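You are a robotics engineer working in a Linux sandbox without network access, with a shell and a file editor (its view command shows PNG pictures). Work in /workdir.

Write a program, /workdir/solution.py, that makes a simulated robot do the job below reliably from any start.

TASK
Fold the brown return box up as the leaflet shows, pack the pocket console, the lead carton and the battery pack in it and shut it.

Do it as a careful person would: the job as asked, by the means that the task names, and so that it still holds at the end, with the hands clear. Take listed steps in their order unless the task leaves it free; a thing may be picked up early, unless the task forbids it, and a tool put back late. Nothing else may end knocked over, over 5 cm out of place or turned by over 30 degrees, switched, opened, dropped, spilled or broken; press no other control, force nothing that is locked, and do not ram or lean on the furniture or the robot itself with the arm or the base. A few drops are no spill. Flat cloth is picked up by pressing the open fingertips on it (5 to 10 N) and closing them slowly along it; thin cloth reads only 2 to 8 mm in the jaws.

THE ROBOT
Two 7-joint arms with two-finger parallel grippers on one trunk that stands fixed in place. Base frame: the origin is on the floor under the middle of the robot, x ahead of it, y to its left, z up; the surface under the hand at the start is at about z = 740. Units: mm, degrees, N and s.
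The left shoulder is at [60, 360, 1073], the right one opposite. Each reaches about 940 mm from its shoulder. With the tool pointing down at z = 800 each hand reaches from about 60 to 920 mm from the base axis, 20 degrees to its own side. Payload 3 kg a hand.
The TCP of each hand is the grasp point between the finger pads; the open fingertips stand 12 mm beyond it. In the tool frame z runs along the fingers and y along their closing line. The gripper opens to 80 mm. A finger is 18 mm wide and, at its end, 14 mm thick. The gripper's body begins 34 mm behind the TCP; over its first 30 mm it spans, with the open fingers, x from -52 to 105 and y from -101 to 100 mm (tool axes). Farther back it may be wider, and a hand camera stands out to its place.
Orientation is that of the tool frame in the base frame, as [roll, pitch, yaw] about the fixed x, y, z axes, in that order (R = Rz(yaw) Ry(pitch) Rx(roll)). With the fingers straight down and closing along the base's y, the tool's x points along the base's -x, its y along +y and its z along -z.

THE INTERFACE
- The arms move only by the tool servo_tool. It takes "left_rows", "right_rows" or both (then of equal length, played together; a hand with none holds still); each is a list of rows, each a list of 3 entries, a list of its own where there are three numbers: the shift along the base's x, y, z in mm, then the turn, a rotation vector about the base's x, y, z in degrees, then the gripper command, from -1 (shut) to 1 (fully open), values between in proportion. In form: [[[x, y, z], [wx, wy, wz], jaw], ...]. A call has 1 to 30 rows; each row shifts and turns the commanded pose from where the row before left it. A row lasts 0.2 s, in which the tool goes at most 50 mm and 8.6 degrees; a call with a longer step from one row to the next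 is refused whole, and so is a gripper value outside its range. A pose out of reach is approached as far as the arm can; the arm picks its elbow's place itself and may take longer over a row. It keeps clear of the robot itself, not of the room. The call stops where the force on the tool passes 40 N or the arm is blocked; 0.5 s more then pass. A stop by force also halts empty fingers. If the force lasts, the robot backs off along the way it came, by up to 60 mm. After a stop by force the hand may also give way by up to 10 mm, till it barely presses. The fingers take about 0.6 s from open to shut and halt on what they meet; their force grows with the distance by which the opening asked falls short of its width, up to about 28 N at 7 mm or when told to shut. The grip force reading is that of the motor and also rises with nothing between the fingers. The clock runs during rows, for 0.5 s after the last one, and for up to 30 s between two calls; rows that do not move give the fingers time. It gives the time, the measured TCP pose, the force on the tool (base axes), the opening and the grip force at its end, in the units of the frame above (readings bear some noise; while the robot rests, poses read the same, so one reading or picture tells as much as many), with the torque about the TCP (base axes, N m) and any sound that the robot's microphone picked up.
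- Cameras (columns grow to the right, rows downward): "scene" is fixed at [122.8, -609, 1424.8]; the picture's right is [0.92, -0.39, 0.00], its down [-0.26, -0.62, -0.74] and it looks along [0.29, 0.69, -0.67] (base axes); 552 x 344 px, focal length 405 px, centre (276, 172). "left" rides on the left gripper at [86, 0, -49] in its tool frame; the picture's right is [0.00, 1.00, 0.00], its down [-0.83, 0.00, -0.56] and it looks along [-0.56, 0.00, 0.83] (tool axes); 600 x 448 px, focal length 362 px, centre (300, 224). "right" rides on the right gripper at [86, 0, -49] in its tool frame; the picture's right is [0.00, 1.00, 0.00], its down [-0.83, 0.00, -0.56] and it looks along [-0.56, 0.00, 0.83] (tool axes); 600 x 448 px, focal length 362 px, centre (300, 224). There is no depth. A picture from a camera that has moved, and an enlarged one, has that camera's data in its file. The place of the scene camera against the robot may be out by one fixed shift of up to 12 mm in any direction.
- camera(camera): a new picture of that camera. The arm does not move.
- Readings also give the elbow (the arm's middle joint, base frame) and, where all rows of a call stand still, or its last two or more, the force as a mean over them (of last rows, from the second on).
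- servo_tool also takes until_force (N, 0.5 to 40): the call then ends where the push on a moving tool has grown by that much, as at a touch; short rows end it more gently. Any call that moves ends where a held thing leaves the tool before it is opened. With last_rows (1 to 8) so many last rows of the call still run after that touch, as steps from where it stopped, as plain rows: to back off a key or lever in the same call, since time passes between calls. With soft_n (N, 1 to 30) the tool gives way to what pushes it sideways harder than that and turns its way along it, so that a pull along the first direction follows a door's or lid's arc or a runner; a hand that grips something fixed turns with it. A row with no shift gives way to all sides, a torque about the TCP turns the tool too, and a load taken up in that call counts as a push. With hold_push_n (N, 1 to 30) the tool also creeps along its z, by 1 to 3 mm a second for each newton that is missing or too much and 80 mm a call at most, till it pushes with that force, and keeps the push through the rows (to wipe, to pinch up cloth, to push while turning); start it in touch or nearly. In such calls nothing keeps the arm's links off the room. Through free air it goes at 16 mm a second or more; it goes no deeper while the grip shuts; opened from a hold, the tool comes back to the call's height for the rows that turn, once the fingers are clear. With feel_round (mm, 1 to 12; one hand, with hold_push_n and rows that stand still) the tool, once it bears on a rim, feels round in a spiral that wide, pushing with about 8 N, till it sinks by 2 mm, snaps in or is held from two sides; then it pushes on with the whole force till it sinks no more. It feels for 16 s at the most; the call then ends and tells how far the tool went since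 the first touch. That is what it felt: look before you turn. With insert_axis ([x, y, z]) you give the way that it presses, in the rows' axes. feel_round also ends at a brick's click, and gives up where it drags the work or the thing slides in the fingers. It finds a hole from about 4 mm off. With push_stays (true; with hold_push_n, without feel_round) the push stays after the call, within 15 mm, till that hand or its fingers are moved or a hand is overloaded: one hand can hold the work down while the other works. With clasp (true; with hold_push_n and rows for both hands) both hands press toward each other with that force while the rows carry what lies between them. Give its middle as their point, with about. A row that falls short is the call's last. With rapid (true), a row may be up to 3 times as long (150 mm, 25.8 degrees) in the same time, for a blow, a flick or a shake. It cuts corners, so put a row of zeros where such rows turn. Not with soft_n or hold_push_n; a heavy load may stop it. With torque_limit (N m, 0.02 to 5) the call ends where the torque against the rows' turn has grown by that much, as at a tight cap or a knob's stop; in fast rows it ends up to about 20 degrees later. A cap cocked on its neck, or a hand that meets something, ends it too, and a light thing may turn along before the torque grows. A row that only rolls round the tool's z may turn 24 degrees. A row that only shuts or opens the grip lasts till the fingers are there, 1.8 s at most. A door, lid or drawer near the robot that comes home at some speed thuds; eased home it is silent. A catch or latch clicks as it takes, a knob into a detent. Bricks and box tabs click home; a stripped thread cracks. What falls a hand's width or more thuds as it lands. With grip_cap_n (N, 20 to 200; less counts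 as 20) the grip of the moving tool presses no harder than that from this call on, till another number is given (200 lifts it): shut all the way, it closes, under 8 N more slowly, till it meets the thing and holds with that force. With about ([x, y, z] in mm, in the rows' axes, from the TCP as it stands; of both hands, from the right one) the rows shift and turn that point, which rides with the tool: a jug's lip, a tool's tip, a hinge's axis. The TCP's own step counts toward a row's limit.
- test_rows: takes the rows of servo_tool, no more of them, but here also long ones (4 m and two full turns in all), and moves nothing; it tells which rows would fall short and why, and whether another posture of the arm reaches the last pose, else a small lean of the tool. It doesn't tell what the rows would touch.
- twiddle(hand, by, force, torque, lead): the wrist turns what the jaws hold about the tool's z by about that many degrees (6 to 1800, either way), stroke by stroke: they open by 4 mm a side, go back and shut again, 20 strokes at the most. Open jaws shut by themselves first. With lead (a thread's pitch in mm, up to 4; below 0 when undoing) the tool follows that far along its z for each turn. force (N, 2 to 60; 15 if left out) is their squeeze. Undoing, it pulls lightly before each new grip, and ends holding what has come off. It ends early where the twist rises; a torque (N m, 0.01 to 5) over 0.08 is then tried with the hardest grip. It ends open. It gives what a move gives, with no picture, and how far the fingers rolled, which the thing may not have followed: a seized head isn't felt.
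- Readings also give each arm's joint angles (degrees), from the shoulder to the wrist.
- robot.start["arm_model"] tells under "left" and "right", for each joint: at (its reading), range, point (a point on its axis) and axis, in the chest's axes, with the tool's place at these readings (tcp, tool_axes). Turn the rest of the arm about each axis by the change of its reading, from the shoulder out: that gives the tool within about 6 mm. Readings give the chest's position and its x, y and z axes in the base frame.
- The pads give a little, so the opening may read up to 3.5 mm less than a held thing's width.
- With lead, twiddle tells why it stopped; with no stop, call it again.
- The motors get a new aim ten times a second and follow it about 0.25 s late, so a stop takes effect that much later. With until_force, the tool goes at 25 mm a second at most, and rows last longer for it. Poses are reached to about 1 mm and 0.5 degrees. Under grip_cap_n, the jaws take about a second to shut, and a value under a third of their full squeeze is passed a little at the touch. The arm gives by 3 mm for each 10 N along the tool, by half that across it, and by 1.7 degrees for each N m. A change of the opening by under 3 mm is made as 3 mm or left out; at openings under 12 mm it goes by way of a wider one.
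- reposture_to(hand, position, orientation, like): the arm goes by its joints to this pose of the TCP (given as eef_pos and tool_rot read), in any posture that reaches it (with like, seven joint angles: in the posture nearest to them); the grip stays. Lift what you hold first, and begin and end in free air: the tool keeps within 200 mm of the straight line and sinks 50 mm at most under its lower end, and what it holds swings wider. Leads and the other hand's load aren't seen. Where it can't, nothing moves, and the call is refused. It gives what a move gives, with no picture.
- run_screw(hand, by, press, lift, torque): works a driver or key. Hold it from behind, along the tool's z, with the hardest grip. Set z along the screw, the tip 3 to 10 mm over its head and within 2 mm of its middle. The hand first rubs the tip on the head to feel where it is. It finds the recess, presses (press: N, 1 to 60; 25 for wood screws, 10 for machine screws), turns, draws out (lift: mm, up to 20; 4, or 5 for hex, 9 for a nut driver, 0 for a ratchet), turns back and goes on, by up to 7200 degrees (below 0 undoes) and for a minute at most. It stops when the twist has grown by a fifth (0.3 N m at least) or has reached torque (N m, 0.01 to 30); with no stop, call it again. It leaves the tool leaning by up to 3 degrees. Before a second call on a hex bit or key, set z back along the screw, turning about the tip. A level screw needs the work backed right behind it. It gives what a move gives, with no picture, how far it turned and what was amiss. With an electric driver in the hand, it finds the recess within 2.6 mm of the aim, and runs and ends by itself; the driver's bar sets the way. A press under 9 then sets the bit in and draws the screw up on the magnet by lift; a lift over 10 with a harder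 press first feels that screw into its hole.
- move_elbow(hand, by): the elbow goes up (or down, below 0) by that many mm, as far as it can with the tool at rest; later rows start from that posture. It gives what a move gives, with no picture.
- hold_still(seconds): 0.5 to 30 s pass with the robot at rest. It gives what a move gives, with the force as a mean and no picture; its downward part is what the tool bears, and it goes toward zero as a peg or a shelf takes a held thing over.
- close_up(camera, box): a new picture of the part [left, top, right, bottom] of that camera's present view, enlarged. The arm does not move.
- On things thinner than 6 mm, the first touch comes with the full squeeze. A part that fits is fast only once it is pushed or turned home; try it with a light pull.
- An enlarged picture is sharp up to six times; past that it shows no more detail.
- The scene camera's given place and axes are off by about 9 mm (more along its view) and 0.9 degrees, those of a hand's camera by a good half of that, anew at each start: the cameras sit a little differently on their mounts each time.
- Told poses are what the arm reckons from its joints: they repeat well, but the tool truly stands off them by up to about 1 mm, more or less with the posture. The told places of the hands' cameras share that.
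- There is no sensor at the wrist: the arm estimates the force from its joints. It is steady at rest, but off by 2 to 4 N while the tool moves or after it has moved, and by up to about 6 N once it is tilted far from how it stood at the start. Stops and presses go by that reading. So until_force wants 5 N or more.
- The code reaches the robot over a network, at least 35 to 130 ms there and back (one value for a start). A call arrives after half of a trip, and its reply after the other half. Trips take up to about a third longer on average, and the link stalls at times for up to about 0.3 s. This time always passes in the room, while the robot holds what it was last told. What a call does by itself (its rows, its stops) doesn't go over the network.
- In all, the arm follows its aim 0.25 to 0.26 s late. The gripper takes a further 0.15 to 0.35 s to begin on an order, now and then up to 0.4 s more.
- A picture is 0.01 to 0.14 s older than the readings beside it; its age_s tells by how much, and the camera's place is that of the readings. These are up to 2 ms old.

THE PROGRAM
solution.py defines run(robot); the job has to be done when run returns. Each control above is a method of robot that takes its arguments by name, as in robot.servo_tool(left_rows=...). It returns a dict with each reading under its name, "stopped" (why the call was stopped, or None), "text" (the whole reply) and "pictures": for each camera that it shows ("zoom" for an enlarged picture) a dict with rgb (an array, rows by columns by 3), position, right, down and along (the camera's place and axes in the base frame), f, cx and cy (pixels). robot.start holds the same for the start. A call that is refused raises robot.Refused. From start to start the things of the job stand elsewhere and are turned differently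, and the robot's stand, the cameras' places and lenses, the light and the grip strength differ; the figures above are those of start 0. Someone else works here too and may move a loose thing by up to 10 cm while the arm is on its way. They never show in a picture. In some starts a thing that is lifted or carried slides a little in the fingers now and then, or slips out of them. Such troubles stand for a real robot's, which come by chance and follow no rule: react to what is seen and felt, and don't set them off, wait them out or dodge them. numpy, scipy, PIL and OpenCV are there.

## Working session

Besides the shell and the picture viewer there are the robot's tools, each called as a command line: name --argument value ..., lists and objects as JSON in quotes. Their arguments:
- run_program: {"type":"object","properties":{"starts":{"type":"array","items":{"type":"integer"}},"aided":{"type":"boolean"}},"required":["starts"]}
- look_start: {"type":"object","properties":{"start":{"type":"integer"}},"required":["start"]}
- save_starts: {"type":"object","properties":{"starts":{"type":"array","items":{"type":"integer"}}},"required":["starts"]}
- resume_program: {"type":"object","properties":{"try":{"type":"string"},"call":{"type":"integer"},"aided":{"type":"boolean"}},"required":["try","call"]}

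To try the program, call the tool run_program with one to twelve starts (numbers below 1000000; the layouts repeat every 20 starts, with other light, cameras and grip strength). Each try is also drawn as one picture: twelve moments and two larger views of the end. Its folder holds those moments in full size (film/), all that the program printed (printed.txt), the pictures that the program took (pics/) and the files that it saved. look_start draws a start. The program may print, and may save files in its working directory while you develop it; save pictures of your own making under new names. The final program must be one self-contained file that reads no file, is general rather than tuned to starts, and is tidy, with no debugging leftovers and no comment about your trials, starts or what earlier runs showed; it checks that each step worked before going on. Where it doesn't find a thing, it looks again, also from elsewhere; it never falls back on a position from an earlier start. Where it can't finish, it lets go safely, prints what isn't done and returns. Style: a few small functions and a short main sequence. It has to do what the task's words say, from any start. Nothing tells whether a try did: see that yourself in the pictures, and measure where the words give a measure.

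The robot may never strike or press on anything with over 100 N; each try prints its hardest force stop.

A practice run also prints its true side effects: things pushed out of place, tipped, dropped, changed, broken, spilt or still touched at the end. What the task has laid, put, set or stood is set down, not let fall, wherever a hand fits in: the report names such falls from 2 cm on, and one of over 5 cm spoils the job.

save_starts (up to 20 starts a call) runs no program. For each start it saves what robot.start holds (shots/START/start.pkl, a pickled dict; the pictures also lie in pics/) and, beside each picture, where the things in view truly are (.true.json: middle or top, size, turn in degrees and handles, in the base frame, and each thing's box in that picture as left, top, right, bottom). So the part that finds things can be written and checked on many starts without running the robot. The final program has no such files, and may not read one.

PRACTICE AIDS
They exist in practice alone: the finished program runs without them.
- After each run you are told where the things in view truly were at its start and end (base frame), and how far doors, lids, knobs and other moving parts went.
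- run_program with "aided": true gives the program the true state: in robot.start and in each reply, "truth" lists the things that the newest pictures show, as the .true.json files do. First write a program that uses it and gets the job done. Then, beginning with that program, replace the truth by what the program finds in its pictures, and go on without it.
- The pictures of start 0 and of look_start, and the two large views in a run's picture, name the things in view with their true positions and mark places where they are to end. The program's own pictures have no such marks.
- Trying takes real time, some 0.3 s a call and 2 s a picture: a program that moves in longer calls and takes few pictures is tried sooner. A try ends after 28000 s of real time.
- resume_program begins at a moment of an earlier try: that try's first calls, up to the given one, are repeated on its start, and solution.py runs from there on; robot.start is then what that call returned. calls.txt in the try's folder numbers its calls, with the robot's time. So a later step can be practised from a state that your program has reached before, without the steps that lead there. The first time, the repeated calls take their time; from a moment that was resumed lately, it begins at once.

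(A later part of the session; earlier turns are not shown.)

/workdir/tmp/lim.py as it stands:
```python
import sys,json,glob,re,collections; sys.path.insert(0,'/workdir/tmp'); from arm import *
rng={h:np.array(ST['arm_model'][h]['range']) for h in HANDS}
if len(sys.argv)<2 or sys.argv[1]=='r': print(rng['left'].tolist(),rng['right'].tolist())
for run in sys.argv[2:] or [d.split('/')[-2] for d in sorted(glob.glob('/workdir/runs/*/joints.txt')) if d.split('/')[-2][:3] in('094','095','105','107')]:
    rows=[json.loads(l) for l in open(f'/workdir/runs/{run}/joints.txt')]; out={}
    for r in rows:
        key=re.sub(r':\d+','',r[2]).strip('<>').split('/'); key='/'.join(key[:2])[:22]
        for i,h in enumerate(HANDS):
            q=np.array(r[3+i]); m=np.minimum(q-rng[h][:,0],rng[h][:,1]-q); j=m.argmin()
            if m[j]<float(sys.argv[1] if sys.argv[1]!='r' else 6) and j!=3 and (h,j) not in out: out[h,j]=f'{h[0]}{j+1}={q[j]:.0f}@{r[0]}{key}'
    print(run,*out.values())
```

```bash
cd /workdir && cat > lb <<'E'
#!/bin/bash
# only the unusual lines of the newest N runs
for d in $(ls -d /workdir/runs/* | tail -${1:-1}); do echo "#### $(basename $d) $(grep '^==' $d/log.txt | awk '{printf "%s ",$NF}')"; grep -E "PRINT|FAILED|MOVED|NUDGED|JOLT|SHORT|blocked|err|gave up|set_down|locate|CLOSE" $d/log.txt | cut -c1-${2:-130} | head -${3:-14}; tail -2 $d/log.txt | head -1 | cut -c1-120; grep -A12 Traceback $d/printed.txt | tail -6; done
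E
chmod +x lb; ./lb 12; python3 tmp/lim.py 2 $(ls runs | tail -12) | grep @
```

```text
#### 113_start25 0 20 28 107 145 
 #156 r:JOLT40 <pry_strip:825/catch_edge:684>
 #174 l:JOLT45 <roll_strip:846>
 #178 right SHORT (row 11: joint 5, 6 at its end (1 is at the shoulder); short by 3.0 mm and 3.0 degrees) <roll_strip:849>
PRINT Looking again: the right hand fell short
 #180 right SHORT (row 2: joint 5, 6 at its end (1 is at the shoulder); short by 15.0 mm and 1.0 degrees) <let_go:1195>
 #184 right SHORT (row 1: joint 5, 6 at its end (1 is at the shoulder); short by 30.0 mm and 0.0 degrees) <look:502>
PRINT Looking again: the right hand fell short
 #191 right SHORT (row 2: joint 5, 6 at its end (1 is at the shoulder); short by 8.0 mm and 1.0 degrees) <look:501/let_go:1195>
 #192 right SHORT (row 1: joint 5, 6 at its end (1 is at the shoulder); short by 19.0 mm and 0.0 degrees) <look:502>
PRINT Looking again: the right hand fell short
 #197 right SHORT (row 3: joint 5, 6 at its end (1 is at the shoulder); short by 15.0 mm and 1.0 degrees) <look:501/let_go:1195>
 #198 right SHORT (row 1: joint 5, 6 at its end (1 is at the shoulder); short by 26.0 mm and 1.0 degrees) <look:502>
PRINT Looking again: the right hand fell short
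 #201 right SHORT (row 2: joint 5, 6 at its end (1 is at the shoulder); short by 14.0 mm and 1.0 degrees) <look:501/let_go:1195>
#205 err[  0.3 -10.5   0.8] nbe=68(85) fbe=68(82) front=45(0) top=54(24) inner=31(12)
#### 113_start26 0 20 29 108 147 210 220 251 335 358 523 
 #175 l:JOLT40 <roll_strip:846>
 #371 r:left-tool <pack:1074/<genexpr>:1074/set_down:1044>
PRINT Looking again: a move was stopped: stopped in row 5 (right hand): the held thing left the 
 #389 r:left-tool <pack:1074/<genexpr>:1074/set_down:1044>
PRINT Looking again: a move was stopped: stopped in row 4 (right hand): the held thing left the 
 #431 r:left-tool <pack:1074/<genexpr>:1074/set_down:1047>
PRINT Looking again: there is no room for the lead carton
 #495 r:left-tool <pack:1074/<genexpr>:1074/set_down:1044>
PRINT Looking again: a move was stopped: stopped in row 7 (right hand): the held thing left the 
 #514 NUDGED r board (-1,2,0) <pack:1071/pick:1037>
 #532 the left wrist leant on something, up to 61 N hardest press of base, trunk or arm so far: 45 N l:the arm was blocked (hand o
PRINT Looking again: a move was stopped: stopped in row 7 (left hand): the arm was blocked (hand
 #533 the left wrist leant on something, up to 16 N hardest press of base, trunk or arm so far: 45 N l:the arm was blocked <shut:1
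 #552 the left wrist leant on something, up to 61 N hardest press of base, trunk or arm so far: 45 N l:the arm was blocked <shut:1
#604 
#### 113_start29 0 19 35 113 155 216 226 256 340 363 423 454 
#454 back=88 lid=93 flap=86
#### 113_start30 0 20 28 106 146 208 217 247 335 362 423 458 
#458 back=88 lid=94(90) flap=86
#### 113_start31 0 21 39 118 156 220 230 261 345 367 425 456 
 #379 MOVED  console (-4,2,0)
#456 top=95(88) inner=84(92) back=88 lid=94(108) flap=86
#### 113_start33 0 21 39 116 157 221 232 261 348 372 430 461 
#461 top=95(88) inner=84(92) back=88 lid=94(110) flap=85
#### 113_start34 0 22 48 152 197 260 271 303 414 438 516 547 
 #208 r:JOLT40 <pry_strip:825/catch_edge:684>
 #453 r:left-tool <pack:1074/<genexpr>:1074/set_down:1044>
PRINT Looking again: a move was stopped: stopped in row 4 (right hand): the held thing left the 
 #483 MOVED d carton (23,49,0)
#547 back=88 lid=94(121) flap=86
#### 113_start35 0 19 36 116 155 217 227 257 348 372 430 459 
#459 back=88 lid=94(111) flap=85
#### 113_start41 0 21 29 107 152 225 234 262 344 365 421 448 
 #162 r:JOLT40 <pry_strip:825/catch_edge:684>
#448 back=88 lid=94(106) flap=86
#### 113_start56 0 20 36 132 175 236 245 275 365 390 453 481 
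#481 back=88 lid=93(89) flap=86
#### 113_start57 0 22 30 106 147 209 218 248 339 363 421 450 
#450 back=88 lid=94(110) flap=86
#### 113_start58 0 22 30 112 153 215 225 255 340 363 421 451 
#451 back=88 lid=93(122) flap=87
113_start25 r5=164@178roll_strip r6=-33@180let_go
113_start26 l7=117@15survey
113_start33 r7=117@234fold_flap/pin
```

```bash
cd /workdir && python3 tmp/arm.py all 113_start25 | awk '$1>=137 && $1<=186' | sed 's/ gap.*//' | awk '{print $1,$2,$3,$5,$8}' | awk 'NR<8 || NR>18' | cut -c1-110; grep -n "==\|#28\|#20 " runs/113_start25/log.txt | head -8; echo; sed -n '/== 8/,$p' runs/113_start26/log.txt | cut -c1-260
```

```text
137 servo_ <fold_ear:788> (72,44,-32,110,37,36,77) 90
138 hold_s <fold_ear:789/wait:294> (72,44,-32,110,37,36,77) 90
139 servo_ <fold_ear:790> (62,36,-22,120,26,27,23) 58
140 servo_ <fold_ear:791> (62,36,-22,120,26,27,23) 58
141 servo_ <look:502> (52,-10,-19,148,8,33,-51) -18
142 servo_ <look:502> (52,-10,-19,148,8,33,-51) -18
143 servo_ <look:502> (52,-10,-19,148,8,33,-50) -17
157 servo_ <pry_strip:825/catch_edge:684> (41,23,-4,147,19,13,26) 9
158 servo_ <pry_strip:826> (48,16,-8,145,13,22,35) 11
159 hold_s <pry_strip:828/wait:294> (48,16,-8,145,13,22,35) 11
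160 servo_ <pry_strip:829> (44,14,-8,151,14,19,29) 10
161 servo_ <look:502> (44,-4,-14,151,16,26,-62) -5
162 servo_ <look:502> (44,-9,-11,148,10,33,-52) -9
165 servo_ <pin:651/give_way:260> (44,-15,-17,154,7,34,-55) -25
166 servo_ <pin:651> (44,-15,-17,154,7,34,-55) -25
167 servo_ <pin:652> (44,-15,-17,154,7,34,-55) -25
168 servo_ <pin:652> (44,-15,-17,154,7,34,-55) -25
169 servo_ <roll_strip:841> (35,20,0,150,12,14,30) -0
170 servo_ <roll_strip:842/touch_down:672> (34,21,1,149,12,12,30) -1
171 servo_ <roll_strip:842/touch_down:673> (34,22,1,149,12,12,30) -2
172 servo_ <roll_strip:843> (2,26,43,139,78,6,-32) -88
173 servo_ <roll_strip:843> (1,32,45,135,84,4,-39) -107
174 servo_ <roll_strip:846> (2,34,46,130,104,-0,-59) -111
175 servo_ <roll_strip:846> (3,32,44,131,108,2,-63) -105
176 servo_ <roll_strip:847> (6,34,40,129,112,4,-68) -100
177 hold_s <roll_strip:848/wait:294> (6,34,40,129,112,4,-68) -100
178 servo_ <roll_strip:849> (30,45,20,99,164,-33,-116) -51
179 servo_ <let_go:1192> (30,45,20,99,164,-32,-116) -51
180 servo_ <let_go:1195> (29,43,20,100,164,-33,-116) -51
181 servo_ <let_go:1192> (29,43,20,100,164,-33,-116) -51
182 servo_ <let_go:1195> (29,43,20,100,164,-33,-116) -51
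183 servo_ <let_go:1196> (29,43,20,100,164,-33,-116) -51
184 servo_ <look:502> (29,42,21,101,164,-33,-116) -52
185 servo_ <look:501/let_go:1189> (29,42,21,101,164,-33,-116) -52
186 servo_ <look:501/let_go:1189> (29,42,21,101,164,-33,-116) -52
1:== 0 find the box from call 0
2:#20 (469,62,-12) 
3:== 1 make room for the tray from call 20
4:#28 
5:== 2 fold the sides up from call 28
10:== 3 fold the ears in from call 107
13:== 4 fold the front wall from call 145

== 8 fold the back wall from call 335
#358 fs=89 top=90 inner=89 back=32 lid=18 flap=35
== 9 pack the console, the carton and the battery from call 358
#362 
 #371 r:left-tool <pack:1074/<genexpr>:1074/set_down:1044>
PRINT Looking again: a move was stopped: stopped in row 5 (right hand): the held thing left the 
#380 
 #389 r:left-tool <pack:1074/<genexpr>:1074/set_down:1044>
PRINT Looking again: a move was stopped: stopped in row 4 (right hand): the held thing left the 
#398 
#416 
 #431 r:left-tool <pack:1074/<genexpr>:1074/set_down:1047>
PRINT Looking again: there is no room for the lead carton
#443 (530,202,18) 
#465 
#486 
 #495 r:left-tool <pack:1074/<genexpr>:1074/set_down:1044>
PRINT Looking again: a move was stopped: stopped in row 7 (right hand): the held thing left the 
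#505 
 #514 NUDGED r board (-1,2,0) <pack:1071/pick:1037>
#523 
== 10 shut the lid from call 523
 #532 the left wrist leant on something, up to 61 N hardest press of base, trunk or arm so far: 45 N l:the arm was blocked (hand on some <shut:1159/swing_lid_over:1116>
 J (-2,-8,-35,147,52,75,-51) (17,54,18,92,78,57,39) E (84,408,1395) (341,-247,1196) P (436,457,988) (563,129,806)
PRINT Looking again: a move was stopped: stopped in row 7 (left hand): the arm was blocked (hand
 #533 the left wrist leant on something, up to 16 N hardest press of base, trunk or arm so far: 45 N l:the arm was blocked <shut:1157/let_go:1195>
 J (-2,-8,-35,147,52,75,-50) (17,54,18,93,78,57,39) E (82,408,1395) (340,-246,1196) P (435,457,988) (563,130,805)
#542 
 #552 the left wrist leant on something, up to 61 N hardest press of base, trunk or arm so far: 45 N l:the arm was blocked <shut:1159/swing_lid_over:1116>
 J (14,-10,-51,147,50,72,-49) (15,54,21,93,76,55,39) E (73,423,1393) (345,-255,1194) P (435,458,985) (562,129,805)
PRINT Looking again: a move was stopped: stopped in row 7 (left hand): the arm was blocked; the 
 #553 the left wrist leant on something, up to 38 N hardest press of base, trunk or arm so far: 45 N l:the arm was blocked <shut:1157/let_go:1195>
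 J (14,-11,-50,147,49,72,-48) (15,54,21,93,76,55,39) E (68,423,1393) (344,-255,1195) P (434,457,988) (562,129,805)
#562 top=93(88) inner=86(92) back=30
 #573 the left wrist leant on something, up to 45 N hardest press of base, trunk or arm so far: 45 N l:the arm was blocked <shut:1159/swing_lid_over:1116>
 J (14,-9,-51,147,50,72,-49) (18,53,17,93,79,57,38) E (75,422,1393) (339,-246,1198) P (435,459,984) (562,126,805)
PRINT Looking again: a move was stopped: stopped in row 7 (left hand): the arm was blocked; the 
 #574 the left wrist leant on something, up to 40 N hardest press of base, trunk or arm so far: 45 N l:the arm was blocked <shut:1157/let_go:1195>
 J (13,-13,-50,147,48,72,-46) (18,53,17,93,79,57,38) E (57,425,1393) (339,-246,1199) P (435,459,998) (562,128,805)
#582 
 #592 the left wrist leant on something, up to 68 N hardest press of base, trunk or arm so far: 50 N l:the arm was blocked <shut:1159/swing_lid_over:1116>
 J (13,-10,-48,148,51,71,-49) (15,54,20,93,77,56,39) E (72,421,1394) (343,-254,1196) P (436,447,982) (562,126,805)
PRINT Looking again: a move was stopped: stopped in row 7 (left hand): the arm was blocked; the 
 #594 the left wrist leant on something, up to 41 N hardest press of base, trunk or arm so far: 50 N l:JOLT40 <shut:1157/let_go:1196>
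 J (10,-19,-46,147,44,73,-40) (15,54,20,94,77,56,39) E (22,427,1390) (343,-254,1197) P (432,457,1036) (562,126,805)
#604 
FAILED the lid does not stay shut
```

```bash
cd /workdir && ls && wc -l src/* && cat src/a_geometry.py src/b_arms.py
```

```text
__pycache__
build.sh
dev.py
harness.py
l
l2
lb
ll
pics
pm
prog.py
runs
shots
solution.py
src
start0
tmp
  125 src/a_geometry.py
  171 src/b_arms.py
  165 src/c_seeing.py
  191 src/d_job.py
  316 src/e_folding.py
  202 src/f_packing.py
   55 src/g_main.py
 1225 total
"""Folds the brown return box, packs the console, the carton and the battery in it and shuts it.

Lengths are in mm, angles in degrees. The box frame has its origin on the table under the middle of
the base: u runs along the front wall, away from the robot, v towards the lid and z up.
"""
from collections import namedtuple
from contextlib import contextmanager, suppress

import cv2
import numpy as np
from scipy import ndimage, optimize
from scipy.spatial.transform import Rotation

TABLE = 740.0
WRIST = 207.0  # from the TCP back to the wrist
HANDS = ("left", "right")
SIDE = {"left": 1, "right": -1}
OTHER = {"left": "right", "right": "left"}
Pose = namedtuple("Pose", "p R gap")


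class Trouble(Exception):
    """A step did not work."""


# ---------------------------------------------------------------- geometry

def unit(angle):
    return np.array([np.cos(np.radians(angle)), np.sin(np.radians(angle))])


def turn(vector):
    return cv2.Rodrigues(np.radians(np.asarray(vector, float)))[0]


def turn_between(start, end):
    return Rotation.from_matrix(end @ start.T).as_rotvec(degrees=True)


def wrap(angle, period=360):
    return (angle + period / 2) % period - period / 2


def tool(heading=180, lean=0, roll=0):
    """Fingers down, camera towards heading; the hand leans away from the camera and rolls sideways."""
    return turn([0, 0, heading]) @ turn([roll, 0, 0]) @ turn([0, -lean, 0]) @ np.diag([1.0, -1, -1])


def put(point, R, gap, part=(0, 0, 12)):
    """The pose that brings a part of the hand (in tool axes; the fingertips' middle) to a point."""
    return Pose(np.asarray(point, float) - R @ np.asarray(part, float), R, gap)


def shifted(pose, by=(0, 0, 0), gap=None):
    return Pose(pose.p + by, pose.R, pose.gap if gap is None else gap)


def raised(pose, height):
    return shifted(pose, (0, 0, max(height - pose.p[2], 0)))


def to_base(place, points):
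    """Points of a frame on the table at place (x, y, yaw), in the base frame."""
    return np.asarray(points, float) @ turn([0, 0, place[2]]).T + [place[0], place[1], TABLE]


def to_frame(place, points):
    return (np.asarray(points, float) - [place[0], place[1], TABLE]) @ turn([0, 0, place[2]])


def block(xs, ys, zs):
    return np.array([[(x, y, z) for x, y in ((xs[0], ys[0]), (xs[1], ys[0]), (xs[1], ys[1]), (xs[0], ys[1]))]
                     for z in zs], float)


# ---------------------------------------------------------------- the box

def strip(half, v0, v1, end=None):
    return [(-half, v0), (half, v0), (end or half, v1), (-(end or half), v1)]


def make_panels():
    """Name -> (parent, a point of the crease, its axis, outline on the flat blank)."""
    panels = {
        "base": (None, (0, 0), (1, 0), strip(96.5, -76.5, 76.5)),
        "front": ("base", (0, -76.5), (-1, 0), strip(98, -76.5, -127.5)),
        "top": ("front", (0, -127.5), (-1, 0), strip(94, -127.5, -134.5)),
        "inner": ("top", (0, -134.5), (-1, 0), strip(94, -134.5, -183, 91.5)),
        "back": ("base", (0, 76.5), (1, 0), strip(96.5, 76.5, 127.5)),
        "lid": ("back", (0, 127.5), (1, 0), strip(93, 127.5, 270.5)),
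        "flap": ("lid", (0, 270.5), (1, 0), strip(87.5, 270.5, 314.5, 75.5)),
    }
    for name, s in (("near", -1), ("far", 1)):
        def mirrored(points, t=1):
            return [(s * u, t * v) for u, v in points]
        panels[name + " tab"] = ("inner", (0, -183), (-1, 0), mirrored([(36, -183), (71, -183), (71, -186), (36, -186)]))
        panels[name + " side"] = ("base", (s * 96.5, 0), (0, -s), mirrored([(96.5, -73), (148, -73), (148, 73), (96.5, 73)]))
        panels[name + " wing"] = ("lid", (s * 91.5, 0), (0, -s), mirrored(
            [(91.5, 133), (103, 137), (116, 148), (135.5, 181), (135.5, 249), (91.5, 265.5)]))
        for end, t in (("front", -1), ("back", 1)):
            panels[f"{name} {end} ear"] = (name + " side", (0, t * 73), (t, 0), mirrored(
                [(99, 73), (146, 73), (146, 113), (136, 132.7), (99, 132.7)], t))
    return panels


PANELS = make_panels()
PLACE = ("x", "y", "yaw")


def place_of(state):
    return np.array([state[key] for key in PLACE])


def box_solids(state):
    """Both faces of every panel in the base frame, for a state of place and crease angles."""
    frames, solids = {None: (np.eye(3), np.zeros(3))}, []
    for name, (parent, point, axis, outline) in PANELS.items():
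        R, shift = frames[parent]
        own, pivot = turn(np.array([*axis, 0]) * state.get(name, 0)), np.array([*point, 1.5])
        frames[name] = R, shift = R @ own, R @ (pivot - own @ pivot) + shift
        faces = np.array([[(u, v, z) for u, v in outline] for z in (0, 3)])
        solids.append(to_base(place_of(state), faces @ R.T + shift))
    return solids


# ---------------------------------------------------------------- the arms

class Arms:
    """Moves the hands through poses that are given in a frame on the table (self.place)."""

    def __init__(self, robot):
        self.robot, self.now, self.heard = robot, robot.start, ""
        self.place = np.zeros(3)
        self.aim = {hand: self.measured(hand) for hand in HANDS}
        self.shoulders = {hand: np.add(self.now["arm_model"][hand]["point"][0], self.now["chest position"]) for hand in HANDS}

    def measured(self, hand):
        R = Rotation.from_euler("xyz", self.now[hand + "_tool_rot"], degrees=True).as_matrix()
        return Pose(np.array(self.now[hand + "_eef_pos"], float), R, self.opening(hand))

    def opening(self, hand):
        return self.now[hand + "_opening"]

    def local(self, pose):
        return Pose(to_frame(self.place, pose.p), turn([0, 0, -self.place[2]]) @ pose.R, pose.gap)

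    def world(self, pose):
        return Pose(to_base(self.place, pose.p), turn([0, 0, self.place[2]]) @ pose.R, pose.gap)

    def at(self, hand):
        return self.local(self.measured(hand))

    def aimed(self, hand):
        return self.local(self.aim[hand])

    def force(self, hand):
        return np.array(self.now[hand + "_force"]) @ turn([0, 0, self.place[2]])

    def note(self, reply):
        self.now = reply
        self.heard += str(reply.get("heard") or "")

    def resync(self, hand):
        self.aim[hand] = self.measured(hand)._replace(gap=self.aim[hand].gap)

    def steps(self, hand, path, mm, deg):
        """The path, cut into base frame poses that lie a row apart."""
        last, poses = self.aim[hand], []
        for goal in map(self.world, path):
            shift, spin = goal.p - last.p, turn_between(last.R, goal.R)
            count = int(max(np.linalg.norm(shift) / mm, np.linalg.norm(spin) / deg)) + 1
            poses += [Pose(last.p + shift * k, turn(spin * k) @ last.R, goal.gap) for k in np.arange(1, count + 1) / count]
            last = goal
        return poses

    def rows(self, hand, poses):
        rows = []
        for pose in poses:
            last, self.aim[hand] = self.aim[hand], pose
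            rows.append([(pose.p - last.p).tolist(), turn_between(last.R, pose.R).tolist(),
                         float(np.clip(pose.gap / 40 - 1, -1, 1))])
        return rows

    def move(self, mm=40, deg=8, left=(), right=(), carrying=False, **options):
        """Plays the hands' paths together. False if a touch that was asked for ended them.

        Slow work in touch goes on after a jolt, such as a fingertip gets as it skims the table."""
        jolts = 2 if mm < 7 and "until_force" not in options else 0
        paths = {hand: self.steps(hand, path, mm, deg) for hand, path in zip(HANDS, (left, right)) if len(path)}
        while any(paths.values()):
            count = min(30, max(map(len, paths.values())))
            parts = {hand: (poses + (poses[-1:] or [self.aim[hand]]) * count)[:count] for hand, poses in paths.items()}
            self.note(self.robot.servo_tool(**{hand + "_rows": self.rows(hand, parts[hand]) for hand in parts}, **options))
            stop = self.now["stopped"]
            if stop and (not carrying if "held thing" in stop else jolts > 0):
                paths, jolts = self.remainder(paths, parts), jolts - 1
                continue
            short = [hand for hand in parts if f"{hand} hand out of reach" in self.now["text"]]
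            for hand in HANDS if stop else short:
                self.resync(hand)
            if stop and "until_force" in options:
                return False
            if stop or short:
                raise Trouble(f"a move was stopped: {stop}" if stop else f"the {short[0]} hand fell short")
            paths = {hand: poses[count:] for hand, poses in paths.items()}
        return True

    def remainder(self, paths, parts):
        """What is left of the paths after a jolt, or card that sprang out of the jaws, has ended a call."""
        done = np.argmin(sum(np.linalg.norm([pose.p - self.measured(hand).p for pose in parts[hand]], axis=1)
                             for hand in parts))
        rest = {hand: paths.get(hand, [])[done:] or [self.aim[hand]] for hand in HANDS}
        for hand in HANDS:
            self.resync(hand)
        return {hand: self.steps(hand, [self.local(poses[0])], 2, 4) + poses[1:] for hand, poses in rest.items()}

    def go(self, hand, *path, **options):
        return self.move(**{hand: path}, **options)

    def travel(self, height=115, carrying=False, **goals):
        """Up to a height, across and down to the goals. A hand turns on its own side of the other,
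        and comes nearer only when the other has left."""
        paths = {}
        for hand in set(HANDS) - set(goals):
            self.give_way(hand, goals[OTHER[hand]])
        for hand, goal in goals.items():
            start, end = raised(self.aimed(hand), height), raised(goal, height)
            spin, side = np.linalg.norm(turn_between(start.R, end.R)), SIDE[hand]
            paths[hand] = [start, end, goal]
            if spin > 40:
                fence = side * self.aimed(OTHER[hand]).p[1] + 270
                if len(goals) == 2:
                    fence = (fence + side * start.p[1]) / 2
                spot = (start.p + end.p) / 2
                spot[1] = side * max(side * spot[1], fence)
                spot[0] += max(450 - to_base(self.place, spot)[0], 0)
                turns = [start.R] * int(side * start.p[1] < fence) + [tool()] * int(spin > 140) + [end.R]
                paths[hand][1:1] = [Pose(spot, R, end.gap) for R in turns]
        if len(goals) == 2:
            inward = {hand: SIDE[hand] * (path[-3].p[1] - path[-1].p[1]) > 0 for hand, path in paths.items()}
            self.move(**{hand: path[:-1 - inward[hand]] for hand, path in paths.items()})
            paths = {hand: path[-2:] for hand, path in paths.items()}
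        self.move(carrying=carrying, **{hand: path + path[-1:] for hand, path in paths.items()})
        for hand in goals:
            self.lift_elbow(hand)
        self.trim(carrying, **goals)

    def trim(self, carrying=False, **goals):
        """Touches shift the robot's commanded pose a little; in free air this takes the error out."""
        for hand in goals:
            self.resync(hand)
        off = {hand: [goal] for hand, goal in goals.items() if np.linalg.norm(goal.p - self.at(hand).p) > 1}
        self.move(carrying=carrying, **off)

    def give_way(self, hand, goal):
        """Moves an idle hand aside from the other's goal."""
        idle, side = self.aimed(hand), SIDE[hand]
        lack = min(side * goal.p[1] + 290, 430) - side * idle.p[1]
        if idle.p[2] > 150 and lack > 0:
            self.go(hand, shifted(idle, (0, side * lack, 0)))

    def lift_elbow(self, hand):
        """Raises an elbow that has swung out sideways, towards a wall or the other arm."""
        pose, shoulder = self.measured(hand), self.shoulders[hand]
        reach, elbow = (pose.p - WRIST * pose.R[:, 2] - shoulder)[:2], (self.now[hand + "_elbow"] - shoulder)[:2]
        if abs(reach[0] * elbow[1] - reach[1] * elbow[0]) > 70 * np.linalg.norm(reach):
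            with suppress(self.robot.Refused):
                self.note(self.robot.move_elbow(hand=hand, by=150))

    def untwist(self, hand):
        """Brings an arm whose shoulder joints have wound up back to a plain posture; the hand is in free air."""
        first, _, third = self.now[hand + "_joint angles"][:3]
        if abs(third) > 25:
            pose = self.aim[hand]
            with suppress(self.robot.Refused):
                self.note(self.robot.reposture_to(
                    hand=hand, position=pose.p.tolist(), like=[float(np.clip(first + third, -30, 70)), 10, 0, 130, 0, 50, 20],
                    orientation=Rotation.from_matrix(pose.R).as_euler("xyz", degrees=True).tolist()))
                self.resync(hand)

    def press(self, hand, pose, force, mm=3):
        """Aims ever deeper under a pose that just touches, till the hand bears down with this force."""
        idle = self.force(hand)[2]
        for depth in (6, 8, 11, 14, 17):
            self.go(hand, shifted(pose, (0, 0, -depth)), mm=mm)
            if self.force(hand)[2] - idle > force:
                return

    def grip(self, hand, gap, **options):
        self.go(hand, shifted(self.aimed(hand), gap=gap), mm=5, **options)
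        return self.opening(hand)

    def wait(self, seconds):
        self.note(self.robot.hold_still(seconds=seconds))
```

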